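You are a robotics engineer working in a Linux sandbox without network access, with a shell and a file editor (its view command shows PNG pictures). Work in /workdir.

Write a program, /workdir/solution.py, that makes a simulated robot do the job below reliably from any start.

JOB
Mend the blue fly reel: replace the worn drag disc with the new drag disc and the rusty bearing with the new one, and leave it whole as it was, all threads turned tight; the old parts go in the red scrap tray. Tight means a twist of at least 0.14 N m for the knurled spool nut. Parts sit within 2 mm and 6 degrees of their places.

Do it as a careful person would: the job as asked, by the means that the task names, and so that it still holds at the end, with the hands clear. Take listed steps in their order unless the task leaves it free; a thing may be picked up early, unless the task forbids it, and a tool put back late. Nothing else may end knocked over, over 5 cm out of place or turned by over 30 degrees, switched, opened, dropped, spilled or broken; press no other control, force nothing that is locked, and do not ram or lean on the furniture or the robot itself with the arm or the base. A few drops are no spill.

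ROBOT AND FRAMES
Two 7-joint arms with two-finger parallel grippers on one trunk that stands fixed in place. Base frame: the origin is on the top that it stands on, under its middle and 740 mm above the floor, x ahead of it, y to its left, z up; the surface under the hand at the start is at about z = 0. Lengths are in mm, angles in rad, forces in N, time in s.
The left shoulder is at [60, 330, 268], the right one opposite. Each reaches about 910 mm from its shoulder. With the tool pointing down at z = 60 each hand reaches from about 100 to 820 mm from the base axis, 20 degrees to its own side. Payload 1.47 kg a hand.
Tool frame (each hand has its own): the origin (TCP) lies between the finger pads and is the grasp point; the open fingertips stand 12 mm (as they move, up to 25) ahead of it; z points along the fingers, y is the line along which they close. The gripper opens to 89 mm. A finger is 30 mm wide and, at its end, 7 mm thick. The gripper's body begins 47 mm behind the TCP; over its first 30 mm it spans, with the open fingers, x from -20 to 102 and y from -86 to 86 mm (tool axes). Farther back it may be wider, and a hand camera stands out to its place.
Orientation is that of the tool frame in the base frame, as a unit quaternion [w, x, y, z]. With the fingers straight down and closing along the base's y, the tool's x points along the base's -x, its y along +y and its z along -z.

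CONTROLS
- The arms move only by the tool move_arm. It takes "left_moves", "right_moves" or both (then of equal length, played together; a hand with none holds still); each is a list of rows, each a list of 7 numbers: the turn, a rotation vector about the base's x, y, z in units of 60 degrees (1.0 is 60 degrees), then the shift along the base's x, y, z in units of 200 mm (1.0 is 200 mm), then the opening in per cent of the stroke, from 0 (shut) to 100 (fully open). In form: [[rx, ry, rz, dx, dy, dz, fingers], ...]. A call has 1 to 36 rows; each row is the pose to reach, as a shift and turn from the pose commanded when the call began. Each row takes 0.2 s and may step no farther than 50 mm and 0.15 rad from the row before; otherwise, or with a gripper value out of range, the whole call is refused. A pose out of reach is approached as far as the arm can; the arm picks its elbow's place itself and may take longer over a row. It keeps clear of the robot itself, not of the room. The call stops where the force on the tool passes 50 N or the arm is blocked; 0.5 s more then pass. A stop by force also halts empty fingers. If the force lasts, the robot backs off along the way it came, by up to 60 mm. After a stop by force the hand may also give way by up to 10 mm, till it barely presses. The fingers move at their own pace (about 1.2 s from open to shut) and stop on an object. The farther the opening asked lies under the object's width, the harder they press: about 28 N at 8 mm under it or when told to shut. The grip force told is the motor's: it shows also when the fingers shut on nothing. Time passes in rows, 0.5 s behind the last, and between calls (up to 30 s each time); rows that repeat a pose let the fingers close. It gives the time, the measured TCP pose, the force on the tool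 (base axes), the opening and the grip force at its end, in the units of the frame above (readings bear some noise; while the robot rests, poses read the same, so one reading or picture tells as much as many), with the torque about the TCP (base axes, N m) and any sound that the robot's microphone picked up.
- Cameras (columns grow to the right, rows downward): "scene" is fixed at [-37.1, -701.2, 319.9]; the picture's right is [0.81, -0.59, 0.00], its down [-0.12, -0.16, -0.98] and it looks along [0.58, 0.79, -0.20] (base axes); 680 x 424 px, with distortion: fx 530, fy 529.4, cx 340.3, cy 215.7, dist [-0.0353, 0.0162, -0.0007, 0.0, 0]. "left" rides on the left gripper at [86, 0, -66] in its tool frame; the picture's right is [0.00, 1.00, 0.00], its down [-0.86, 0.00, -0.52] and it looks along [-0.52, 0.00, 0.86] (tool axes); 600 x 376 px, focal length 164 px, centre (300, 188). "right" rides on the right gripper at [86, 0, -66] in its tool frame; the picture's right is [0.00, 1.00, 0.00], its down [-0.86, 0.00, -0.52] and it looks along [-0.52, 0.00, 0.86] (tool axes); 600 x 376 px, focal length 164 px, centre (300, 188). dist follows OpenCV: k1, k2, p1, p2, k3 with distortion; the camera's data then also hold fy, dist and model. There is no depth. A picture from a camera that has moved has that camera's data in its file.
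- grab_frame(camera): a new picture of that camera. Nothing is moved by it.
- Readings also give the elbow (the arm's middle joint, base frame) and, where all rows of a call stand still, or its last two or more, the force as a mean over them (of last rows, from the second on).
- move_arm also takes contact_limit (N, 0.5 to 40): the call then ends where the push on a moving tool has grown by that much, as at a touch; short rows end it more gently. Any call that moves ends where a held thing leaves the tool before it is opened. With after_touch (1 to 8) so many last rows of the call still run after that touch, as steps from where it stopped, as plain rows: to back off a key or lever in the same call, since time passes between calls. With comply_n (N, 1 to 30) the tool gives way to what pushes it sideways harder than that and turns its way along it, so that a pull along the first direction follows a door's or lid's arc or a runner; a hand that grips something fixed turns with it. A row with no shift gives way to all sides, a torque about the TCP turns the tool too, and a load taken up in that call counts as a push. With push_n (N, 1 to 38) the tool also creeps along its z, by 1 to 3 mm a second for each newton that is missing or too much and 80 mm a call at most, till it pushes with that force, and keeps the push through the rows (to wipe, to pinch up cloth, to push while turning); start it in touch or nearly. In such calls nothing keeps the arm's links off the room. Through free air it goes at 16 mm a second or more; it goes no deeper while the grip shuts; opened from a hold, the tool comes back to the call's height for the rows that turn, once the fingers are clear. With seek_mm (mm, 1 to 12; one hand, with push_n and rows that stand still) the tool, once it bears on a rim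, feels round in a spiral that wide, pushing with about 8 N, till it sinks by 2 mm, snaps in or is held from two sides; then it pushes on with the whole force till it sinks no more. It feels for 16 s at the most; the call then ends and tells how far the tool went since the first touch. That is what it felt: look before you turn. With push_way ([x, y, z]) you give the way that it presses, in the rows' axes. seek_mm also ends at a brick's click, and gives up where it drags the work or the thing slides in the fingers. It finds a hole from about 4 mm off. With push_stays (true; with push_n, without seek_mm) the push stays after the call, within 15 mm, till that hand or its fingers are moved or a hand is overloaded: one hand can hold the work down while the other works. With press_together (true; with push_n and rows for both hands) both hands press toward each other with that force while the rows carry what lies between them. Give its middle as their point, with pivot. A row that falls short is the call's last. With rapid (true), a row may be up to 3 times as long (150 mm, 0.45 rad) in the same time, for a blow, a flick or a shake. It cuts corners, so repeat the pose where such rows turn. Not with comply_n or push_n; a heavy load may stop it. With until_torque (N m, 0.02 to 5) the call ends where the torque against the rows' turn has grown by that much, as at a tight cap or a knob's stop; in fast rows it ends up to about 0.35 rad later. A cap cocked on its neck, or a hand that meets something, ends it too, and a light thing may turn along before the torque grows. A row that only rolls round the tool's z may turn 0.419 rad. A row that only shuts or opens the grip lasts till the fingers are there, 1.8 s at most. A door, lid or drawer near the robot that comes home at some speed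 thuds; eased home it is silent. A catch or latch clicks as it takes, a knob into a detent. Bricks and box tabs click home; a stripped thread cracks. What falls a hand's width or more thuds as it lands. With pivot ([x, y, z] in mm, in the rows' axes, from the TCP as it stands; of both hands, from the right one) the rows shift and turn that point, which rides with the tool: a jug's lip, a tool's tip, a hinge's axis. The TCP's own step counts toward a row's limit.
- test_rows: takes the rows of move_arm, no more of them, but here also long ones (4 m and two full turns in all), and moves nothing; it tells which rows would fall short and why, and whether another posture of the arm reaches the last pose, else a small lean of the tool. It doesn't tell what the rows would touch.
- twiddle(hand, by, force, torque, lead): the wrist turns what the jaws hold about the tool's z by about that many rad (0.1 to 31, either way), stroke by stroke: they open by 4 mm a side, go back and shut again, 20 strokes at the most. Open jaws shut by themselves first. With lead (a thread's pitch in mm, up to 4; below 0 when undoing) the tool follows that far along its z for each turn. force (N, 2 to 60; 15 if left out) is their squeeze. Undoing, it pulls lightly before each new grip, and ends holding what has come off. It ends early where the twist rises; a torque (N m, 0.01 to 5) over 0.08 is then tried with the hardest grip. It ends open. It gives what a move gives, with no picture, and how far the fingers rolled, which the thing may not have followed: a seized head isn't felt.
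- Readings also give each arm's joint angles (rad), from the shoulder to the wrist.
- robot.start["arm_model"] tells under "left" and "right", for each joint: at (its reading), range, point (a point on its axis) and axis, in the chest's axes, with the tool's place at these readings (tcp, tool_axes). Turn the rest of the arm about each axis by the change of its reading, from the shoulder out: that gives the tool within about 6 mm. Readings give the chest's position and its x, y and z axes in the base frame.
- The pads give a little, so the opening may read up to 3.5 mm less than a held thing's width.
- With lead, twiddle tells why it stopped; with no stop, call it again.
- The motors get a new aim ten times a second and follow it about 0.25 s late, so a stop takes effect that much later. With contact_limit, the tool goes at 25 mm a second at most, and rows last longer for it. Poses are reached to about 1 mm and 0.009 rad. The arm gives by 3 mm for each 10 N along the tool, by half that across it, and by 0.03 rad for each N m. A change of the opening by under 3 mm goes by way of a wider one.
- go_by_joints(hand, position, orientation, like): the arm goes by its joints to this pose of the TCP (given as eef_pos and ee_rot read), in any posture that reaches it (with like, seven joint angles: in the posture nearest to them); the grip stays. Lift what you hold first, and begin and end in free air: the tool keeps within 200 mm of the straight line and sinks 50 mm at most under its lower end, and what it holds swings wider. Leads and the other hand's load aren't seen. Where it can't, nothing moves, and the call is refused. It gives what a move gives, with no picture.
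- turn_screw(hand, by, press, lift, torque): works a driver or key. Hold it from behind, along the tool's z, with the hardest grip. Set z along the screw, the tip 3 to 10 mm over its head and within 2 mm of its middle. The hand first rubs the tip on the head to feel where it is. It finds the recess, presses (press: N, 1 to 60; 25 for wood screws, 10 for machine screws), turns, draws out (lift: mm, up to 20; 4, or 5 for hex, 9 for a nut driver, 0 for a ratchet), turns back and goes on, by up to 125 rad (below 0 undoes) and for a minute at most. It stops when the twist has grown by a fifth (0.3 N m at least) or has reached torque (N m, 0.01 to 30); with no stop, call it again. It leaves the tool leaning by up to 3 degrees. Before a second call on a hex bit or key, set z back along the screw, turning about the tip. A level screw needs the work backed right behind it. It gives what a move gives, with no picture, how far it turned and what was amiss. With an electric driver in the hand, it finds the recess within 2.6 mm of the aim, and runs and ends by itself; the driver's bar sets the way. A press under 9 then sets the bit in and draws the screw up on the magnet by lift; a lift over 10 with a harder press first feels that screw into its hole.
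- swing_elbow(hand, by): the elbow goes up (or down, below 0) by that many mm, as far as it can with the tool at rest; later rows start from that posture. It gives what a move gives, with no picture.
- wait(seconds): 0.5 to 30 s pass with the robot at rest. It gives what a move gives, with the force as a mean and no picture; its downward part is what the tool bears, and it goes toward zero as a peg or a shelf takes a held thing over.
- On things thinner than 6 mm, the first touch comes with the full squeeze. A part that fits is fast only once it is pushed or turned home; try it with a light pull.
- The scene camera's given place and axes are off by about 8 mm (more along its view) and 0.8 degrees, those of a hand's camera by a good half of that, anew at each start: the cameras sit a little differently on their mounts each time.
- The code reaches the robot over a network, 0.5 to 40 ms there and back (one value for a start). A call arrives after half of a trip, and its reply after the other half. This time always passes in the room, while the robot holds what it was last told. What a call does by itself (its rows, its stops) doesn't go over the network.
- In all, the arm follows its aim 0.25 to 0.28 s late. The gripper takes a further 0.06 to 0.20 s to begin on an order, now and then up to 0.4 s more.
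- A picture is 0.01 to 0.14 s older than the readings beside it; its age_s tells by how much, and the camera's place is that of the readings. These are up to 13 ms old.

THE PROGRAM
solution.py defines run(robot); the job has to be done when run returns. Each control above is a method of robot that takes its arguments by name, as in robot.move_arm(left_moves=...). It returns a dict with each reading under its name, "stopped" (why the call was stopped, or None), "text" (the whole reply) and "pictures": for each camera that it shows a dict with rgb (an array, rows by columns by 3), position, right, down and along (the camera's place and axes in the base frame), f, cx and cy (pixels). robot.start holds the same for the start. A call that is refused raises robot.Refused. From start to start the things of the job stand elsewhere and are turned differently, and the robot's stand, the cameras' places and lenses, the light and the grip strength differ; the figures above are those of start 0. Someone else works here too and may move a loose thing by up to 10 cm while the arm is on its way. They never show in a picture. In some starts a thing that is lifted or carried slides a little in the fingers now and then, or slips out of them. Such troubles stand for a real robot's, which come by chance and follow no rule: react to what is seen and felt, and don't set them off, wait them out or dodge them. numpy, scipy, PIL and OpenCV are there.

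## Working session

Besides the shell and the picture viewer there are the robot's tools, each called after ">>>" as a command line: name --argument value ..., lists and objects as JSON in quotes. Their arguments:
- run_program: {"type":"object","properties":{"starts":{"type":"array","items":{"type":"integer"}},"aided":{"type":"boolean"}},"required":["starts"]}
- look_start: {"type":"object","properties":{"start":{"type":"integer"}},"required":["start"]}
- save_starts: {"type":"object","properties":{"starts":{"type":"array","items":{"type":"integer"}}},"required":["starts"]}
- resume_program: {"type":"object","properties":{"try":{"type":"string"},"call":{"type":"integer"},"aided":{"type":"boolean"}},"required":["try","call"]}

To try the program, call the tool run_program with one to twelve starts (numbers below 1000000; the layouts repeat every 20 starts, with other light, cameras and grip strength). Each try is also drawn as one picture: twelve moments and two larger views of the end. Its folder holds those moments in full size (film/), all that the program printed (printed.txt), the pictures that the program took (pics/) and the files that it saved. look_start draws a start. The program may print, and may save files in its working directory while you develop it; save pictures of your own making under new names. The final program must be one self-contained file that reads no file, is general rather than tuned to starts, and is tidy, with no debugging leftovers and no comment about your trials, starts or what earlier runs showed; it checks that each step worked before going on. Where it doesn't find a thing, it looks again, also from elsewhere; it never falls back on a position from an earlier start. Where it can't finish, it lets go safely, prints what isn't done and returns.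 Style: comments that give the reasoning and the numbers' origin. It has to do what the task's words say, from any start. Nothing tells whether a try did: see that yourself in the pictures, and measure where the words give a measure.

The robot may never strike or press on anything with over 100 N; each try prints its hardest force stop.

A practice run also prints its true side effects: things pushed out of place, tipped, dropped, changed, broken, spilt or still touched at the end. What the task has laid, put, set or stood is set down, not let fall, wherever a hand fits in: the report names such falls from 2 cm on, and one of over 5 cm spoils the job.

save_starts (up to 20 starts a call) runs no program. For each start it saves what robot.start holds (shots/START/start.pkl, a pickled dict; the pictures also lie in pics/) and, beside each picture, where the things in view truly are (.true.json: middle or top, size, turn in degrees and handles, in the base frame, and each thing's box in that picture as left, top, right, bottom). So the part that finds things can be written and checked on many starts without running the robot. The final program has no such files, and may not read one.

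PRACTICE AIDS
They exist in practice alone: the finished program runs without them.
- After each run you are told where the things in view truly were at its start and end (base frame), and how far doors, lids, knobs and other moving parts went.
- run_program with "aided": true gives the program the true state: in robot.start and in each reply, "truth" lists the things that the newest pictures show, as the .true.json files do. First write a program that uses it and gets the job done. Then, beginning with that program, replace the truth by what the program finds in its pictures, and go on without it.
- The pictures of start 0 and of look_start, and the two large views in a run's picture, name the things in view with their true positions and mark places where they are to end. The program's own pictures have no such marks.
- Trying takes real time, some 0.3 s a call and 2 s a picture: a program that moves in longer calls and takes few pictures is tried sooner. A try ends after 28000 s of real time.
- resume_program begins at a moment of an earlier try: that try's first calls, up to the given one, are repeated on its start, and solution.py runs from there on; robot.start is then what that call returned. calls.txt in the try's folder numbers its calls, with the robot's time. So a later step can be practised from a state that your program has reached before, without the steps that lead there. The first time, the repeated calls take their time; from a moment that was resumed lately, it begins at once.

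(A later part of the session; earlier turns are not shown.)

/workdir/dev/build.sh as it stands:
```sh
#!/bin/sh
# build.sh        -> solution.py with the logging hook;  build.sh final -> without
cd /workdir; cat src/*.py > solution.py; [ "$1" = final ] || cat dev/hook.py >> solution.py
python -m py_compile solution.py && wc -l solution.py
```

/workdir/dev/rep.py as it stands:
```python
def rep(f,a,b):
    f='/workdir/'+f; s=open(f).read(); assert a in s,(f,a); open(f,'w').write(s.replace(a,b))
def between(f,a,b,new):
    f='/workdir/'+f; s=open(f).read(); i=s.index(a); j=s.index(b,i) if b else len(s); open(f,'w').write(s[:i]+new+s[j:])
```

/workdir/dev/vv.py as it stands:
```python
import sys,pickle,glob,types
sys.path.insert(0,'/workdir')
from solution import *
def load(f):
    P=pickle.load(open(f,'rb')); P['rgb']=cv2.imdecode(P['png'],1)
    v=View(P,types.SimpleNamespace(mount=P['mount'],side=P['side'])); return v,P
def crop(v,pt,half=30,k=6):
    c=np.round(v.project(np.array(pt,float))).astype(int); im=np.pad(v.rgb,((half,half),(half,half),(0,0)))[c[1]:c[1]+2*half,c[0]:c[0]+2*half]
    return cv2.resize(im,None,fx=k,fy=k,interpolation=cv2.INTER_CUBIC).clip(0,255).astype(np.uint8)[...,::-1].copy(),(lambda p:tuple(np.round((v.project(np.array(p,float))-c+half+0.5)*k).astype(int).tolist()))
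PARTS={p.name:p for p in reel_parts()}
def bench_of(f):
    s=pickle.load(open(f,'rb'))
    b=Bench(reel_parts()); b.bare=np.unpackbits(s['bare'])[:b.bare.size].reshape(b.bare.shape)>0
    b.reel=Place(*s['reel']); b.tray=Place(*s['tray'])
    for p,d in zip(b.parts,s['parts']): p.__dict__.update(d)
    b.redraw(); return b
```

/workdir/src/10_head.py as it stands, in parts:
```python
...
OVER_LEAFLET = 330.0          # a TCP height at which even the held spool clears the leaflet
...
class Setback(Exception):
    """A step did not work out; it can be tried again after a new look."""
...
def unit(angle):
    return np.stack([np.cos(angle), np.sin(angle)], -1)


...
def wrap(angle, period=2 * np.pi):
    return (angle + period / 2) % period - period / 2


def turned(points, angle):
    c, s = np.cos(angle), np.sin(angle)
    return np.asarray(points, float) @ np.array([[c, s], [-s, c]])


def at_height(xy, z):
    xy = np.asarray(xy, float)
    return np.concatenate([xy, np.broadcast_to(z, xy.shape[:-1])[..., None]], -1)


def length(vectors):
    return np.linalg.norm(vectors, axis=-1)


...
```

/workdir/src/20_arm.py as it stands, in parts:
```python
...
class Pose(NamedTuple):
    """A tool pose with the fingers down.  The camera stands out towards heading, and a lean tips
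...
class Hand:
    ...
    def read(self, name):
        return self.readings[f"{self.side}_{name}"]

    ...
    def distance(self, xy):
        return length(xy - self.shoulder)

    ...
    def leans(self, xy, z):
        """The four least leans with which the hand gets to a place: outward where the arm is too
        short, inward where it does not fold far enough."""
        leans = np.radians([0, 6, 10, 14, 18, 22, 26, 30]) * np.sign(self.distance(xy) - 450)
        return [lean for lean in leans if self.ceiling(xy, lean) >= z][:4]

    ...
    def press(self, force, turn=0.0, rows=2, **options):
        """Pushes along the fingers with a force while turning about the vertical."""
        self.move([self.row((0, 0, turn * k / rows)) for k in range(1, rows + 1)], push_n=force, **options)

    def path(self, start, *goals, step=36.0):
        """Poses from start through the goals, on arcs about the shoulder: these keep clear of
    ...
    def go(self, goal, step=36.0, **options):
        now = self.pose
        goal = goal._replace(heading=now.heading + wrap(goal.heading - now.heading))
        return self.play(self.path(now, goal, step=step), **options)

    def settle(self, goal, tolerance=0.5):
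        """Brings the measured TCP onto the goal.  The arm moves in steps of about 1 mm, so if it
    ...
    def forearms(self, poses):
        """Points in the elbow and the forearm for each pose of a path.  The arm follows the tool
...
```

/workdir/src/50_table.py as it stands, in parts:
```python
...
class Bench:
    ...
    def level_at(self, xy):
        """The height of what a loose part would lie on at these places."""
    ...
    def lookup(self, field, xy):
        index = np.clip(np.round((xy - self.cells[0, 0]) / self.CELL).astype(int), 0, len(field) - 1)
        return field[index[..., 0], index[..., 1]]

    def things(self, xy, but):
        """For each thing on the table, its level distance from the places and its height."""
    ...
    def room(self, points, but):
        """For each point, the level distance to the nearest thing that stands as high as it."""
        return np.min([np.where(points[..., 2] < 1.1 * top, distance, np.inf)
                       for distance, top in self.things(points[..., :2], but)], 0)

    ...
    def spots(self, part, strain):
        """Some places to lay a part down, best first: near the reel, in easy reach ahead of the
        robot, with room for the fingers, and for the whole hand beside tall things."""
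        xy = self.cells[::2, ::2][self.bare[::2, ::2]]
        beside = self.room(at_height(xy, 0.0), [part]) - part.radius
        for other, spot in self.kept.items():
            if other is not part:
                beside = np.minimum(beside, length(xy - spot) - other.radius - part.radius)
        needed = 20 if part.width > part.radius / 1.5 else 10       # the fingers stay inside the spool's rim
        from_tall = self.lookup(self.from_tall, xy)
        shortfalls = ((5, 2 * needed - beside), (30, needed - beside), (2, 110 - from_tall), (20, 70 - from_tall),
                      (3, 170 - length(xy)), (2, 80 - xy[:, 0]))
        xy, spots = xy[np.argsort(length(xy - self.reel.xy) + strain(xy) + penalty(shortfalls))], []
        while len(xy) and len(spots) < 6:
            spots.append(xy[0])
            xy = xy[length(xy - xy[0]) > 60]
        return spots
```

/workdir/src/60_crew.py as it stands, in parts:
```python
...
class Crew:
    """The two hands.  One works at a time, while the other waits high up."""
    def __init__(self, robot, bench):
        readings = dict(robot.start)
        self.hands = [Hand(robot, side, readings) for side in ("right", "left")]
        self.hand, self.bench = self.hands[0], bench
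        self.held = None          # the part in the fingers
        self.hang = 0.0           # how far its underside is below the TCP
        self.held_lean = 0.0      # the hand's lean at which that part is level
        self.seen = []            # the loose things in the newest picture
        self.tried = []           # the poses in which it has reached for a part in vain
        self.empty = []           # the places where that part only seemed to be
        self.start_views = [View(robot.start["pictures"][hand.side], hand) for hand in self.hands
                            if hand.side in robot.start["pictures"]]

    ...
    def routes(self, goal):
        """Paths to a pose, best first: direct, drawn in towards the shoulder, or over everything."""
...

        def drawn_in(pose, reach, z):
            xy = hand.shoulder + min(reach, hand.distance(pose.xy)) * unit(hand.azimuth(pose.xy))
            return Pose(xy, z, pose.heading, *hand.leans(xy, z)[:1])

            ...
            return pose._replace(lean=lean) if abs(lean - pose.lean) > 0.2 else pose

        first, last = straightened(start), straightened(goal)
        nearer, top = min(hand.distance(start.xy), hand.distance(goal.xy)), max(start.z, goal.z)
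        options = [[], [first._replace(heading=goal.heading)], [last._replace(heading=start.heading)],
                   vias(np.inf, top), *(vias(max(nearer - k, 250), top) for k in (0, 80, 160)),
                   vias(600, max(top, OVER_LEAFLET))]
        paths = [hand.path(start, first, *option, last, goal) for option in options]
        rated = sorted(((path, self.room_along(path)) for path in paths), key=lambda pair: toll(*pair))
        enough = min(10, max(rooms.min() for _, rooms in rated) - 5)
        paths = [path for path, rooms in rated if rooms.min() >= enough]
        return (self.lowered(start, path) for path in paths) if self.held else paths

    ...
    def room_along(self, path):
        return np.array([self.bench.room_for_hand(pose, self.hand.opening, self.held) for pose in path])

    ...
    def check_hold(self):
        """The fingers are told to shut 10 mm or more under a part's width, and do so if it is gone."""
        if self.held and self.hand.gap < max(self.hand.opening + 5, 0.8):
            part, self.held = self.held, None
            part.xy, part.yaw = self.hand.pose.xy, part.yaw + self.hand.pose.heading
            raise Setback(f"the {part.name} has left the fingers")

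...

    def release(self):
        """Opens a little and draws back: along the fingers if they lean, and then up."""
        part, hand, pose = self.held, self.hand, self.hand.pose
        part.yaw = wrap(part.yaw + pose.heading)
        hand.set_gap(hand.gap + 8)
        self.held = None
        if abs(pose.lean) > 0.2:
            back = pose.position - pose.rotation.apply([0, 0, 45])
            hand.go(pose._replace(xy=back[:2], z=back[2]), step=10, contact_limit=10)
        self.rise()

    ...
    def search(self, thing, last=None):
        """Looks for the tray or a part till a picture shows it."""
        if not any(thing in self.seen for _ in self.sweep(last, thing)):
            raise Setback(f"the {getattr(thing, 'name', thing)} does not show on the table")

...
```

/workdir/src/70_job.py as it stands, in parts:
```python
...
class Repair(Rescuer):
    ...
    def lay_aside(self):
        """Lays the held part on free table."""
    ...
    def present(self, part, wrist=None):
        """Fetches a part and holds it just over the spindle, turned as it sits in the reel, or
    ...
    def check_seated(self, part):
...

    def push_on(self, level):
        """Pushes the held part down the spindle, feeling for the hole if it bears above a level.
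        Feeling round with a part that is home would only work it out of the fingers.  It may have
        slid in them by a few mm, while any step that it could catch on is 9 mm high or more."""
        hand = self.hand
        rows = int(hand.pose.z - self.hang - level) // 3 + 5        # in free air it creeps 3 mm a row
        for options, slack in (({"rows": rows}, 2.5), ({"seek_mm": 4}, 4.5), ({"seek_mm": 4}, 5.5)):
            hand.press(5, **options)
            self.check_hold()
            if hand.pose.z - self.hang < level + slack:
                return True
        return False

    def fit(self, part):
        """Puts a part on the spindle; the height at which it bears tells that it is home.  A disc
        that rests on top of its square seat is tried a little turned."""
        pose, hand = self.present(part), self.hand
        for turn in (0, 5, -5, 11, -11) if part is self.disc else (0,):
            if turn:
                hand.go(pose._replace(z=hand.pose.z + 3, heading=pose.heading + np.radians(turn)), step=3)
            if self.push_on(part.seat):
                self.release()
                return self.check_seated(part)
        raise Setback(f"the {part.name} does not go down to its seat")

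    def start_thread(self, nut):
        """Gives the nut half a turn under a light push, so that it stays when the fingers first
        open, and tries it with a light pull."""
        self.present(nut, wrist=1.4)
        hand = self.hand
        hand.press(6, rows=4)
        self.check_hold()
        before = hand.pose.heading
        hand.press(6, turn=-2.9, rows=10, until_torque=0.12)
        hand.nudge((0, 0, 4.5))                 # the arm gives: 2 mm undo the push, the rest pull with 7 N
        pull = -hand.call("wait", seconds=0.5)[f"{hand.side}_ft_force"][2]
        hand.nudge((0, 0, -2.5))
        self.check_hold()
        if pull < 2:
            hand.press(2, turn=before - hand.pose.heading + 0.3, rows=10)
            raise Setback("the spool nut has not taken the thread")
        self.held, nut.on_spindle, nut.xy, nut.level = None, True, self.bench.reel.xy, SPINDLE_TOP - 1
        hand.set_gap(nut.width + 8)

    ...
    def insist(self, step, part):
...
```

```bash
cd /workdir; export OMP_NUM_THREADS=1; cat dev/maps.py; ls runs/036_start262/state*; python dev/maps.py runs/036_start262 runs/036_start282; grep -h -E "move_arm .* g (4[89]|5[01]|2[0-8]|1[789])\.[0-9] " runs/036*/log.txt | python -c "
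import sys,re
n=0;h=0
for l in sys.stdin:
    m=re.search(r'\[(\S+), (\S+), (\S+)\] h',l); n+=1
    if float(m[3])>200: h+=1
print(n,h)"; for f in runs/036*/log.txt; do echo $f $(grep -E "move_arm .*, (2[0-9][0-9]|3[0-9][0-9])\.[0-9]\] h.* g (4[89]|5[01]|2[0-8]|1[789])\.[0-9] " $f | cut -d' ' -f1); done
```

```text
import sys,re; sys.path.insert(0,'dev')
from vv import *
import json
ims=[]
for d in sys.argv[1:]:
    s=int(d.split('start')[1])%20
    t=[]
    for f in glob.glob(f'shots/{s}/pics/*.true.json'):
        x=json.load(open(f)); t+=x if isinstance(x,list) else x['things']
    im=cv2.imread(d+'/map.png'); L=[x for x in t if 'leaf' in x['name']]
    if L:
        L=L[0]; pl=Place(np.array(L['centre'][:2]),np.radians(L['yaw'])); c=pl.to_base([(-210,-96),(210,-96),(210,96),(-210,96)])
        cv2.polylines(im,[np.round(np.c_[(750-c[:,1])/5,(1100-c[:,0])/5]).astype(np.int32)],True,(255,255,255),1)
    cv2.putText(im,d[5:],(2,50),0,0.4,(255,255,255)); ims.append(im[30:270])
while len(ims)%4: ims.append(0*ims[0])
cv2.imwrite('pics/t.png',np.vstack([np.hstack(ims[i:i+4]) for i in range(0,len(ims),4)]))
runs/036_start262/state0045.pkl
runs/036_start262/state0065.pkl
runs/036_start262/state0082.pkl
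runs/036_start262/state0109.pkl
runs/036_start262/state0128.pkl
runs/036_start262/state0157.pkl
1027 31
runs/036_start262/log.txt [207 [208
runs/036_start263/log.txt [198 [199 [200 [225 [226 [276 [277
runs/036_start265/log.txt
runs/036_start266/log.txt [124 [136 [137 [196 [197 [225 [226 [227 [319 [320
runs/036_start267/log.txt
runs/036_start269/log.txt
runs/036_start273/log.txt
runs/036_start278/log.txt
runs/036_start279/log.txt
runs/036_start282/log.txt [224 [225 [422 [423
runs/036_start283/log.txt
runs/036_start298/log.txt [203 [204
```

View /workdir/pics/t.png

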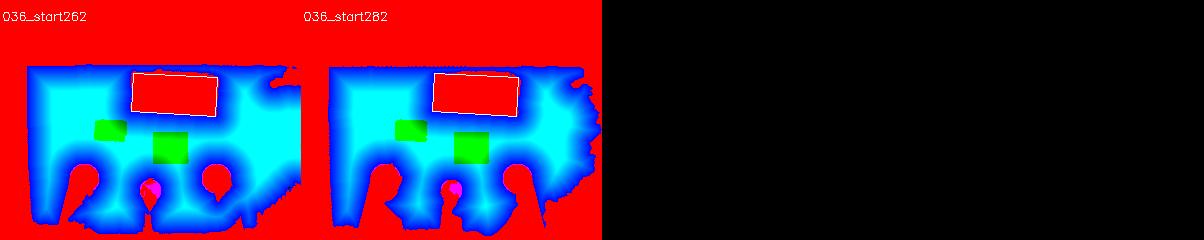

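```bash
cd /workdir; for a in "263 196 201" "263 223 227" "263 274 278" "266 122 125" "266 134 138" "266 194 198" "266 223 228" "298 201 205"; do set -- $a; echo "== $1"; dev/sg 036_start$1 $2 $3 90 | grep " \. "; done
```

```text
== 263
[196 583]   . r n9 contact=15 [28.1, -108.4, 111.1] h150 F [0.3, 0, 0.3] g 50.2  
[198 595]   . r n20 contact=10 [73, -94.3, 330] h137 F [0.8, -0.2, -0.6] g 50.2  
[199 607]   . r n20 contact=10 [317.8, -186.9, 331.5] h70 F [-0.2, 0.4, -0.5] g 50.2  
[200 620]   . r n20 contact=10 [389.5, -359.6, 220.2] h30 F [-0.1, -0.3, -0.3] g 50.2  
[201 628]   . r n10 contact=10 [391.3, -360.9, 35.1] h30 F [1, 0.1, -0.1] g 50.2  
== 263
[225 663]   . r n20 [400.3, -337.8, 329.9] h30 F [-1.2, 0.2, 0.2] g 49.9  
[226 668]   . r n20 [254, -50, 330.9] h24 F [0.3, 1.1, -0.9] g 49.9  
[227 672]   . r n20 [147.6, -0.7, 142.2] h23 F [0.1, 0.7, 0] g 49.9  
== 263
[274 758]   . r n2 contact=15 [57.3, -206.4, 43.6] h90 F [0.8, 0.1, 0.6] g 21.5  
[276 763]   . r n20 [63.3, -155.1, 330.9] h91 F [0, -0.5, 0.2] g 21.5  
[277 768]   . r n20 [160.1, 121, 292.6] h90 F [-0.4, -0.2, 0] g 21.5  
[278 771]   . r n12 [161, 119.6, 63] h90 F [0.7, 0.9, -0.6] g 21.5  
== 266
[122 440]   . l n1 [274.9, 249.8, 111.2] h180 F [0.7, 0.5, -0.3] g 26.9  
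[124 445]   . l n20 [144.6, -49.8, 329.8] h-150 F [0.1, -0.2, -0.7] g 26.9  
[125 447]   . l n8 [146.8, -50, 112.2] h-150 F [0.5, -0.4, -0.6] g 26.9  
== 266
[134 460]   . l n6 contact=15 [147.3, -49.7, 118.2] h-150 F [-0.3, -0.1, -1.3] g 18.7  
[136 465]   . l n20 [240.3, -18.9, 329.5] h-150 F [-0.1, 0.1, -0.2] g 18.7  
[137 470]   . l n20 [440.6, 189.2, 313.4] h-150 F [-0.9, 0.2, -0.3] g 18.7  
[138 473]   . l n14 [439.4, 190.8, 41.5] h-150 F [-0.1, 0.1, -0.7] g 18.7  
== 266
[194 564]   . r n2 contact=15 [152.8, -234.2, 41.1] h46 F [0, -0.3, -0.1] g 49.7  
[196 569]   . r n20 [183.3, -234.7, 329.6] h41 F [-0.5, -0.1, -0.6] g 49.7  
[197 574]   . r n20 [356.5, -419.2, 329.4] h5 F [0.2, 0.3, 0.7] g 49.7  
[198 578]   . r n19 [359.4, -469.9, 41.2] h-0 F [-0.4, -0.2, 0.9] g 49.7  
== 266
[225 617]   . r n20 [366.9, -452.9, 330.7] h31 F [0.2, -0.4, -0.5] g 50.0  
[226 621]   . r n20 [297.3, -137.3, 329] h39 F [0.6, -0.2, 0.4] g 50.0  
[227 626]   . r n20 [146.9, -50.5, 205.3] h44 F [-0.5, 0.3, -0.3] g 50.0  
[228 628]   . r n6 [147, -50.3, 111.4] h44 F [-0.1, -0.9, -0.1] g 50.0  
== 298
[203 552]   . r n20 [34.8, -119.4, 330] h-127 F [0.6, -0.1, -0.4] g 49.5  
[204 557]   . r n20 [197.8, 48.9, 330.9] h147 F [0.3, 0.2, 0.4] g 49.5  
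[205 560]   . r n14 [197, 50.3, 111.9] h147 F [0.1, 0.2, -0.3] g 49.5  
```

```bash
cd /workdir; grep -n "SEATED" runs/036_start282/log.txt | cut -c1-330; dev/sg 036_start282 254 267 190;  dev/sg 036_start282 288 299 190; dev/sg 036_start282 390 402 190
```

```text
262:[233 565] CHECK_SEATED right new drag disc
266:[236 567] SEATED new drag disc likeness 0.71 [('new drag ', [198.0, -103.0], [25.0, 45.0], -93.0, 13)]
445:[399 868] CHECK_SEATED left clutch plate
449:[402 870] SEATED clutch plate likeness 0.89 [('new drag ', [198.0, -100.0], [25.0, 34.0], -90.0, 0), ('clutch pl', [198.0, -100.0], [34.0, 45.0], -82.0, 0)]
515:[461 981] CHECK_SEATED left new bearing
519:[464 983] SEATED new bearing likeness 0.86 [('new drag ', [198.0, -100.0], [25.0, 34.0], -90.0, 0), ('clutch pl', [198.0, -100.0], [34.0, 45.0], -82.0, 0), ('new beari', [198.0, -100.0], [45.0, 52.0], 166.0, 0)]
550:[491 1030] CHECK_SEATED left spool
554:[494 1032] SEATED spool likeness 0.95 [('new drag ', [198.0, -100.0], [25.0, 34.0], -90.0, 0), ('clutch pl', [198.0, -100.0], [34.0, 45.0], -82.0, 0), ('new beari', [198.0, -100.0], [45.0, 52.0], 166.0, 0), ('reel spoo', [198.0, -100.0], [28.0, 76.0], -90.0, 0)]
[254 599]   . l n1 [281.4, -250.2, 29.5] h-69 F [-0.4, -0.5, 0.6] g 32.2  
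[255 600]   . l n1 [281.5, -250.2, 29.5] h-69 F [-0.4, -0.2, 0.2] g 18.8  
[256 601]   . l n2 contact=15 [281.4, -250.1, 41.8] h-69 F [-0.4, -0.1, -1.1] g 18.8  
[258 602] PIC v025 present HELD true offset [-0.5, -0.4] dz -0.2 tilt 0 yaw -90.0
[260 606]   . l n15 [197.4, -100.8, 117.8] h-69 F [-0.3, 1, -0.5] g 18.8  
[260 606] ELB miss 3
[261 607]   . l n3 contact=4 [196.7, -100.8, 105.7] h-69 F [-0.1, 0.2, 0] g 18.8  
[262 608]   . l n1 [196.7, -100.8, 106.5] h-69 F [0.9, -0.8, -0.8] g 18.8  
[263 609]   . l n1 [197.9, -100.2, 106.4] h-69 F [0.1, -0.2, 0] g 18.8  
[264 613]   . l n19 push_n=5 [198.6, -100.8, 71] h-69 F [-0.7, 2.2, 5.7] g 18.8  
[265 620]   . l n2 push_n=5 seek_mm=4 [198.4, -100.6, 70.7] h-69 F [-0.5, 0.3, 1.5] g 18.4  STOP 2: it sank and bears again, or is held from two sides the left went: [-0.2, 0.2, -0.3]
[266 626]   . l n2 push_n=5 seek_mm=4 [198, -99.7, 70.5] h-69 F [0.7, 0.4, 1.6] g 18.4  STOP 2: it sank and bears again, or is held from two sides the left went: [-0.4, 0.9, 0.1]
[266 626] RECOVER left clutch plate
[267 628]   . l n5 contact=15 [197.3, -99.1, 117.4] h-69 F [0.1, 0.1, -0.8] g 18.4  
[267 628] LAY_ASIDE left
[289 657] PIC v027 present HELD true offset [-0.5, -0.4] dz 0.4 tilt 0 yaw -86.0
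[291 661]   . l n15 [198.8, -99.8, 118.2] h-69 F [-0.1, 0.2, -0.7] g 18.4  
[291 661] ELB miss 3
[292 662]   . l n3 contact=4 [196.9, -100.5, 106.2] h-69 F [0.4, 0.5, 0] g 18.4  
[293 663]   . l n1 [197, -100.6, 106.2] h-69 F [0.5, 0.4, -1.1] g 18.4  
[294 663]   . l n1 [197.5, -101.5, 106] h-69 F [-0.5, -0.2, -1.7] g 18.4  
[295 664]   . l n1 [197.8, -100, 106.8] h-69 F [0.2, 0.2, -0.9] g 18.4  
[296 668]   . l n19 push_n=5 [198.1, -101, 71] h-69 F [0.5, 2.4, 6.5] g 18.4  
[297 685]   . l n2 push_n=5 seek_mm=4 [197.3, -100.3, 70.5] h-69 F [5.2, 0.9, 4.5] g 18.4   the left went: [-0.8, 0.7, -0.5]
[298 702]   . l n2 push_n=5 seek_mm=4 [198.4, -101.1, 70.3] h-70 F [-2.9, 8.4, 8] g 18.4   the left went: [1, -0.5, -0.2]
[298 702] RECOVER left clutch plate
[299 704]   . l n5 contact=15 [200.9, -105.8, 116.2] h-70 F [-0.1, 0.2, -0.5] g 18.4  
[391 847] PIC v039 present HELD true offset [-0.4, -0.5] dz -0.2 tilt 0 yaw -83.0
[393 850]   . l n15 [198.4, -100.6, 116.3] h-90 F [0, 0.5, -1] g 18.4  
[393 850] ELB miss 2
[394 852]   . l n3 contact=4 [198.7, -99.9, 107.3] h-90 F [0, 0.5, -0.7] g 18.4  
[395 852]   . l n1 [197.8, -100.7, 106.9] h-90 F [1, -0.1, -0.3] g 18.4  
[396 857]   . l n19 push_n=5 [198, -100.7, 71.5] h-90 F [-1.3, 0.2, 5.4] g 18.4  
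[397 864]   . l n2 push_n=5 seek_mm=4 [197.8, -98.7, 63.7] h-91 F [-0.2, -0.7, 0.5] g 18.4  STOP 2: it sank and bears again, or is held from two sides the left went: [0, 1.9, -7.5]
[398 865]   . l n1 [197.9, -98.7, 63.6] h-91 F [0.9, -0.6, -0.6] g 26.3  
[399 868]   . l n5 contact=15 [198, -98.9, 112.6] h-91 F [-0.1, 1, -0.1] g 26.3  
[399 868] CHECK_SEATED left clutch plate
[400 870]   . l n1 [198, -98.9, 112.4] h-91 F [0.2, -1, 0.4] g 88.8  
[402 870]    sees new bearing [11, -177, 0] e[-0.6, -1]
[402 870] SEATED clutch plate likeness 0.89 [('new drag ', [198, -100], [25, 34], -90, 0), ('clutch pl', [198, -100], [34, 45], -82, 0)]
[402 870] STEP new bearing cpu 59
[402 870] PICK left new bearing
[402 870] REST left
```

```bash
cd /workdir; dev/sg 036_start282 220 234 190; python - <<'E'
import re,glob
# per fit: heights of each push relative to the expected
for part in ('new drag disc','clutch plate','new bearing','spool'):
    out=[]
    for f in sorted(glob.glob('runs/03[0246]_start*/log.txt')):
        L=open(f).read().split('\n')
        for i,l in enumerate(L):
            if 'CHECK_SEATED' in l and l.endswith(part):
                zs=[]; j=i-1
                while 'push_n' not in L[j]: j-=1
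                while 'push_n' in L[j]:
                    zs.append(float(re.search(r', (\S+)\] h',L[j])[1])); j-=1
                out.append('/'.join('%.1f'%z for z in zs[::-1]))
    print(part,' '.join(sorted(out,key=lambda s:(s.count('/'),float(s.split('/')[-1])))))
E
```

```text
[220 519]   . r n2 contact=15 [371.4, -452, 36.8] h30 F [0.7, -0.2, -0.5] g 49.4  
[222 520] PIC v022 present HELD true offset [0.4, -0.3] dz -0.2 tilt 0 yaw -56.0
[224 525]   . r n20 [375.1, -436.8, 331.1] h29 F [0.7, 0.2, 0.4] g 49.4  
[225 530]   . r n20 [280.5, -151, 329.8] h4 F [0, 0.2, -0.4] g 49.4  
[226 534]   . r n20 [198.1, -98.8, 141.5] h-4 F [-0.5, -1.3, -0.4] g 49.4  
[227 535]   . r n2 [196.1, -100.7, 110.2] h-4 F [-0.5, 0.6, 0.2] g 49.4  
[227 535] ELB miss 4
[228 536]   . r n3 contact=4 [196.7, -100.6, 101.9] h-4 F [-0.3, -0.7, -0.3] g 49.4  
[229 541]   . r n22 push_n=5 [196.3, -100.6, 55.9] h-4 F [0.4, -0.3, -0.2] g 49.4  
[230 559]   . r n2 push_n=5 seek_mm=4 [198, -103.2, 48.3] h-3 F [2.2, 2, 5] g 49.4   the right went: [1.4, -2.7, 0.1]
[231 560]   . r n1 [197.9, -103, 48] h-3 F [0.4, 2.2, -1.5] g 57.5  
[232 564]   . r n7 contact=15 [197.6, -105, 109.8] h-3 F [-0.7, 0.5, -0.9] g 57.5  
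[233 565] CHECK_SEATED right new drag disc
[234 566]   . r n1 [197.6, -105, 109.6] h-3 F [0.5, 1, -0.5] g 88.9  
new drag disc 49.6 49.9 50.3 50.6 51.7 57.7/48.1 55.9/48.3 57.2/49.0 57.7/49.1 55.5/49.1 56.1/49.1 54.7/49.2 55.8/49.3 57.5/49.3 55.4/49.3 57.4/49.3 55.8/49.5 55.6/49.5 55.4/49.5 56.3/49.5 55.7/49.5 55.8/49.5 56.3/49.6 56.0/49.6 56.3/49.8 58.1/49.8 53.9/49.8 55.9/49.9 54.8/49.9 55.6/50.0 56.4/50.0 55.9/50.0 56.0/50.1 55.9/50.1 56.1/50.1 56.6/50.1 56.4/50.2 59.5/50.3 57.4/50.3 56.4/50.3 56.0/50.4 57.0/50.8 56.1/50.8 56.6/50.9
clutch plate 63.9 63.9 64.7 65.0 65.2 65.7 66.0 66.2/62.8 69.7/62.9 84.3/63.0 67.4/63.2 66.4/63.4 67.9/63.4 80.8/63.5 67.3/63.5 83.2/63.6 67.7/63.7 69.8/63.7 66.7/63.7 71.5/63.7 67.8/63.8 66.9/63.8 104.0/63.8 68.1/63.9 67.7/64.0 104.0/64.0 82.2/64.0 69.0/64.1 68.4/64.1 67.6/64.1 68.1/64.2 83.7/64.2 69.9/64.2 68.1/64.3 68.4/64.5 68.6/64.5 85.3/64.6 68.6/64.7 70.1/64.7 68.8/64.9 67.5/64.9 68.4/65.0 70.9/65.2 68.1/65.4
new bearing 71.7 71.8 72.1 72.1 72.1 72.3 72.4 72.5 72.6 72.6 72.8 72.9 72.9 73.1 73.2 73.5 73.6 74.1 74.4 74.4 84.0/70.9 90.6/71.0 79.7/71.0 85.1/71.1 88.6/71.3 80.5/71.4 85.6/71.4 100.3/71.5 84.4/71.6 81.9/71.6 87.1/71.6 85.1/71.7 83.8/71.9 91.8/72.0 80.5/72.1 86.2/72.3 101.3/72.4 93.8/72.5 75.4/72.5
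spool 82.6 82.8 83.8 95.3/82.3 95.0/82.3 87.5/82.5 89.4/82.5 87.5/82.5 87.4/82.6 88.9/82.6 87.7/82.7 88.5/82.7 85.6/82.7 99.8/82.7 88.2/82.8 95.9/82.9 95.9/82.9 88.6/83.0 88.0/83.1 88.3/83.2 96.1/83.2 90.2/83.2 96.4/83.3 87.9/83.3 88.0/83.4 89.6/83.4 104.4/83.4 96.2/83.4 92.2/83.6 88.9/83.6 96.1/83.6 89.0/83.8 105.6/83.9 96.8/83.9 90.1/84.0 88.3/84.9 105.0/96.2/83.3
```

```bash
cd /workdir; export OMP_NUM_THREADS=1; cp -r src dev/old/src_036; python - <<'E'
import sys; sys.path.insert(0,'dev')
from rep import *
between('src/70_job.py','    def push_on(self, level):','    def start_thread','''    def push_on(self, level):
        """Pushes the held part down the spindle, feeling for the hole if it bears above a level.
        Feeling round with a part that is home would only work it out of the fingers.  It may have
        slid in them by a few mm, while any step that it could catch on is 9 mm high or more."""
        hand, seeks, before = self.hand, 0, np.inf
        while (above := hand.pose.z - self.hang - level) > 2.5 + 1.5 * seeks:
            if before - above > 1:              # in free air it creeps about 2 mm a row
                hand.press(5, rows=min(int(above / 2) + 7, 36))
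            elif seeks < 2:
                hand.press(5, seek_mm=4)
                seeks += 1
            else:
                return False
            self.check_hold()
            before = above
        return True

    def fit(self, part):
        """Puts a part on the spindle; the height at which it bears tells that it is home.  A disc
        that rests on top of its square seat is tried a little turned.  Any other part may be
        resting on one that sits askew, so that one is taken off again too."""
        pose, hand = self.present(part), self.hand
        for turn in (0, 5, -5, 11, -11) if part is self.disc else (0,):
            if turn:
                hand.go(pose._replace(z=hand.pose.z + 3, heading=pose.heading + np.radians(turn)), step=3)
            if self.push_on(part.seat):
                self.release(pose.xy)
                return self.check_seated(part)
        self.lay_aside()
        for lower in self.stack[:self.stack.index(part)][-1:]:
            self.insist(self.put_aside, lower)
        raise Setback(f"the {part.name} does not go down to its seat")

''')
rep('src/60_crew.py','''    def release(self):
        """Opens a little and draws back: along the fingers if they lean, and then up."""
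''','''    def release(self, middle=None):
        """Opens a little and draws back: along the fingers if they lean, and then up.  Fingers that
        stand off the middle of a part on the spindle would drag its edge up with them."""
''')
rep('src/60_crew.py','''        self.held = None
        if abs(pose.lean) > 0.2:
''','''        self.held = None
        if middle is not None:
            hand.settle(hand.pose._replace(xy=middle), tolerance=1.0)
        if abs(pose.lean) > 0.2:
''')
between('src/60_crew.py','        def drawn_in(pose, reach, z):','        rated = sorted(((path, self.room_along','''        def drawn_in(pose, reach, z, wrist=None):
            azimuth = hand.azimuth(pose.xy)
            xy = hand.shoulder + min(reach, hand.distance(pose.xy)) * unit(azimuth)
            return Pose(xy, z, pose.heading if wrist is None else azimuth + wrist, *hand.leans(xy, z)[:1])

        def vias(*how):
            return [drawn_in(start, *how), drawn_in(goal, *how)]

        def toll(path, rooms):            # what slips out low over bare table is easy to pick up again
            places = np.array([pose.position for pose in path])
            risk = 5 * (self.bench.level_at(places[:, :2]) > 0).sum() + places[:, 2].max()
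            sag = max(450 - hand.forearms(path)[-1, 0, 2], 0)
            return len(path) + np.maximum(20 - rooms, 0).sum() + sag / 5 + (risk if self.held else 0)

        def straightened(pose):           # turning with a strong lean would flip the wrist over
            lean = self.held_lean if self.held else drawn_in(pose, np.inf, pose.z).lean
            return pose._replace(lean=lean) if abs(lean - pose.lean) > 0.2 else pose

        first, last = straightened(start), straightened(goal)
        nearer, top = min(hand.distance(start.xy), hand.distance(goal.xy)), max(start.z, goal.z)
        options = [[], [first._replace(heading=goal.heading)], [last._replace(heading=start.heading)],
                   vias(np.inf, top), *(vias(max(nearer - k, 250), top) for k in (0, 80, 160)),
                   vias(600, max(top, OVER_LEAFLET))]
        if self.held:                     # with the camera ahead or behind, the hand gets through narrow places
            options += [vias(reach, top, wrist) for reach in (nearer, 240) for wrist in (-1.5, 1.5)]
        paths = [hand.path(start, first, *option, last, goal) for option in options]
''')
E
dev/build.sh; cat > dev/t_route.py <<'E'
import sys,re,time; sys.path.insert(0,'dev')
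from vv import *
def case(run,call,side,a,ha,b,hb,part,gap):
    d='runs/036_start%d'%run
    f=[f for f in sorted(glob.glob(d+'/state*')) if int(f[-8:-4])<=call][-1]
    bench=bench_of(f); st=pickle.load(open('shots/2/start.pkl','rb')); st['pictures']={}
    c=Crew(types.SimpleNamespace(start=st),bench); h=c.hand=next(h for h in c.hands if h.side==side)
    c.held=next(p for p in bench.parts if p.name==part); c.hang=25; h.opening=gap-10; h.readings[side+'_finger_gap']=gap
    def P(xy,hd):
        xy=np.array(xy,float); az=h.azimuth(xy); return Pose(xy,112.,az+wrap(np.radians(hd)-az))
    A,B=P(a,ha),P(b,hb)
    type(h).pose=property(lambda s:A); h.forearms=lambda path:np.full((1,1,3),500.)
    c.lowered=lambda s,p:p
    t=time.time(); R=list(c.routes(B))
    print(run,call,'%.1fs'%(time.time()-t),[(len(p),round(max(q.z for q in p)),round(c.room_along(p).min()),round(min(h.distance(q.xy) for q in p))) for p in R[:4]])
case(262,207,'right',(372,-452),45,(198,-100),11,'new drag disc',50)
case(263,198,'right',(28,-108),150,(391,-361),30,'new drag disc',50)
case(263,225,'right',(391,-361),30,(148,0),23,'new drag disc',50)
case(263,276,'right',(57,-206),90,(161,120),90,'new bearing',22)
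case(266,124,'left',(275,250),180,(147,-50),-150,'clutch plate',27)
case(266,136,'left',(147,-50),-150,(439,190),-150,'clutch plate',19)
case(266,196,'right',(153,-234),46,(359,-470),0,'new drag disc',50)
case(266,225,'right',(360,-470),31,(147,-50),44,'new drag disc',50)
case(298,203,'right',(30,-125),-127,(197,50),147,'new drag disc',50)
E
python dev/t_route.py
```

```text
2048 solution.py
262 207 0.3s [(30, 330, 21, 268)]
263 198 0.3s [(34, 330, -11, 224)]
263 225 0.3s [(30, 330, 25, 332)]
263 276 0.2s [(15, 112, -5, 124), (15, 112, -5, 124), (15, 112, -5, 124), (26, 330, -5, 124)]
266 124 0.2s [(71, 112, 22, 229), (71, 112, 21, 229), (28, 330, 35, 229)]
266 136 0.2s [(67, 112, 20, 240), (28, 330, 35, 390)]
266 196 0.2s [(29, 330, 5, 134)]
266 225 0.2s [(32, 330, 35, 293)]
298 203 0.2s [(21, 112, 10, 207), (29, 330, 15, 207)]
```

```bash
cd /workdir; export OMP_NUM_THREADS=1; sed -i 's/for reach in (nearer, 240) for wrist in (-1.5, 1.5)/for reach in (nearer, 245, 210) for wrist in (-1.5, 1.5)/' src/60_crew.py; dev/build.sh; python dev/t_route.py; dev/sg 036_start278 186 204 150
```

```text
2048 solution.py
262 207 0.4s [(43, 112, 21, 210), (30, 330, 21, 268)]
263 198 0.5s [(31, 112, -15, 210), (34, 330, -11, 224)]
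263 225 0.3s [(30, 330, 25, 332)]
263 276 0.3s [(15, 112, -5, 124), (15, 112, -5, 124), (15, 112, -5, 124), (26, 330, -5, 124)]
266 124 0.4s [(71, 112, 21, 210), (71, 112, 22, 229), (71, 112, 18, 229), (28, 330, 35, 229)]
266 136 0.3s [(67, 112, 18, 245), (67, 112, 20, 210), (28, 330, 35, 390)]
266 196 0.4s [(29, 330, 5, 134)]
266 225 0.4s [(32, 330, 35, 293)]
298 203 0.4s [(21, 112, 10, 207), (21, 112, 10, 207), (29, 330, 15, 207)]
[187 521]    sees (unseen spool nut [159, -80, 6] t0) | new drag disc [31, -136, 0] e[0.6, -1.2]
[187 521] TURN True 4.6 true 3.0
[188 523]   . swing_elbow r by=300 [-41.3, -132.3, 114.6] h-0 F [-0.1, 0, 0.5] g 64.4   right hand out of reach, approached as far as the arm can: row
[190 528]   . r n20 [31.1, -137.5, 142.9] h-45 F [0, -0.3, -0.2] g 64.4  
[191 529]   . r n2 [30.5, -136.7, 112.5] h-45 F [-0.3, -0.2, 0.2] g 64.4  
[191 529] ELB miss 2
[193 530]    sees spool nut [160, -82, 0] e[1.1, -2] | new drag disc [30, -135, 0] e[-0.1, 0.3] | new bearing [216, -100, 0] e[0.9, -1.4]
[194 531]   . r n1 [29, -134.9, 112.8] h-45 F [0.6, 0.1, -0.1] g 64.4  
[195 536]   . r n20 contact=6 [30.7, -135, 52] h-45 F [0.3, -0.3, 0.1] g 64.4  
[196 538]   . r n5 contact=6 [30.7, -134.9, 38] h-45 F [-0.1, 0.6, -0.1] g 64.4  
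[197 540]   . r n5 contact=6 [29.5, -135.6, 28.8] h-45 F [-0.3, -0.2, 1.7] g 64.4  STOP 5: contact; the commanded pose now lies on the row's line, as 
[197 540] !! pick Setback('the fingers met something on their way down')
[197 540] RECOVER right new drag disc
[198 544]   . r n9 contact=15 [30.4, -135.4, 112] h-45 F [0.4, 0.2, 0.2] g 64.4  
[198 544] RETRIEVE right new drag disc
[199 545]   . r n1 contact=20 [30, -134.9, 123.7] h-45 F [-0.2, 0.1, -0.2] g 64.4  
[200 546]   . r n1 [30.2, -135.4, 123.7] h-45 F [0.3, -0.2, 0.3] g 88.9  
[201 547]   . swing_elbow r by=300 [30.4, -135, 123.3] h-45 F [0.9, -0.2, 0] g 88.9   right hand out of reach, approached as far as the arm can: row 1
[203 548]   . r n3 [14.7, -128, 124.3] h-45 F [-0.9, 1.1, 1.4] g 88.9  
[203 548] ELB miss 3
```

```bash
cd /workdir; export OMP_NUM_THREADS=1; grep -A1 "LIE" runs/036_start278/log.txt | head -2 | cut -c1-200; cat > dev/t_spots.py <<'E'
import sys,re,time; sys.path.insert(0,'dev')
from vv import *
def case(run,call,side,part):
    d='runs/036_start%d'%run
    f=[f for f in sorted(glob.glob(d+'/state*')) if int(f[-8:-4])<=call][-1]
    bench=bench_of(f); st=pickle.load(open('shots/2/start.pkl','rb')); st['pictures']={}
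    c=Crew(types.SimpleNamespace(start=st),bench); h=c.hand=next(h for h in c.hands if h.side==side)
    p=next(p for p in bench.parts if p.name==part)
    print(run,call,part,[(*map(int,s),int(bench.room(at_height(s,0.),[p])-p.radius)) for s in bench.spots(p,h.strain)])
case(262,178,'right','new drag disc')
case(263,198,'right','new drag disc')
case(266,136,'left','clutch plate')
case(266,196,'right','new drag disc')
case(266,80,'left','spool')
case(263,80,'left','spool')
case(298,80,'left','spool')
E
python dev/t_spots.py; python - <<'E'
import sys; sys.path.insert(0,'dev')
from rep import *
rep('src/50_table.py','''        from_tall = self.lookup(self.from_tall, xy)
        shortfalls = ((5, 2 * needed - beside), (30, needed - beside), (2, 110 - from_tall), (20, 70 - from_tall),
                      (3, 170 - length(xy)), (2, 80 - xy[:, 0]))
''','''        way = self.lookup(self.from_tall, np.linspace(xy, self.reel.xy, 12))
        shortfalls = ((5, 2 * needed - beside), (30, needed - beside), (2, 110 - way[0]), (20, 70 - way[0]),
                      (5, 65 - way.min(0)), (3, 170 - length(xy)), (2, 80 - xy[:, 0]))
''')
rep('src/50_table.py','''        robot, with room for the fingers, and for the whole hand beside tall things."""''','''        robot, with room for the fingers, and for the whole hand there and on the way there."""''')
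E
dev/build.sh; python dev/t_spots.py
```

```text
[221 561] LIE new drag disc case 0 n4 at [30.0, -135.0] merit 0.84 [48.1, -87.4, 8.7] tilt 9 dir -60 TRUE [47.0, -85.0, 5.0] t0 err 4.7 cpu 4
[222 567]   . move_arm r right_m=1 contact=20 [-66.6, -141.2, 124.7] h15 F [-0.5, -0.2, 0.5] g 88.9 el [211.0, -427.0, 502.0] j [2.5, -0.8, -0.3, 2.1] 
262 178 new drag disc [(140, 100, 21), (370, -450, 82), (430, -460, 90), (340, -510, 148), (190, 150, 31), (420, 210, 44)]
263 198 new drag disc [(390, -360, 90), (450, -350, 80), (380, -420, 88), (130, -130, 19), (330, -370, 95), (350, -480, 84)]
266 136 clutch plate [(440, 190, 43), (390, 260, 38), (450, 250, 71), (400, 320, 75), (200, -180, 21), (490, 150, 51)]
266 196 new drag disc [(360, 270, 36), (360, -480, 89), (420, -460, 76), (320, -530, 115), (220, -180, 19), (280, -580, 95)]
266 80 spool [(200, 100, 15), (140, 110, 25), (450, 190, 27), (390, 270, 22), (260, 120, 11), (450, 260, 51)]
263 80 spool [(240, 150, 15), (390, 320, 42), (450, 310, 60), (170, 150, 15), (400, 380, 53), (460, 370, 60)]
298 80 spool [(290, 210, 22), (430, 300, 26), (250, -170, 19), (490, 280, 58), (440, 360, 33), (230, 200, 15)]
2048 solution.py
262 178 new drag disc [(140, 100, 21), (360, -450, 85), (340, -510, 148), (190, 150, 31), (130, 30, 18), (300, -560, 190)]
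263 198 new drag disc [(130, -130, 19), (330, -520, 100), (320, -460, 118), (290, -400, 133), (340, 280, 19), (280, -340, 83)]
266 136 clutch plate [(390, 290, 67), (200, -180, 21), (400, 350, 81), (380, 410, 98), (450, 390, 101), (90, 110, 35)]
266 196 new drag disc [(360, 270, 36), (220, -180, 19), (280, -570, 102), (110, 130, 20), (270, -510, 125), (300, -630, 71)]
266 80 spool [(200, 100, 15), (140, 110, 25), (260, 120, 11), (390, 290, 41), (400, 350, 56), (380, 410, 72)]
263 80 spool [(240, 150, 15), (390, 350, 41), (170, 150, 15), (380, 410, 47), (360, 470, 78), (430, 450, 90)]
298 80 spool [(290, 210, 22), (430, 320, 25), (250, -170, 19), (440, 380, 32), (230, 200, 15), (180, -170, 19)]
```

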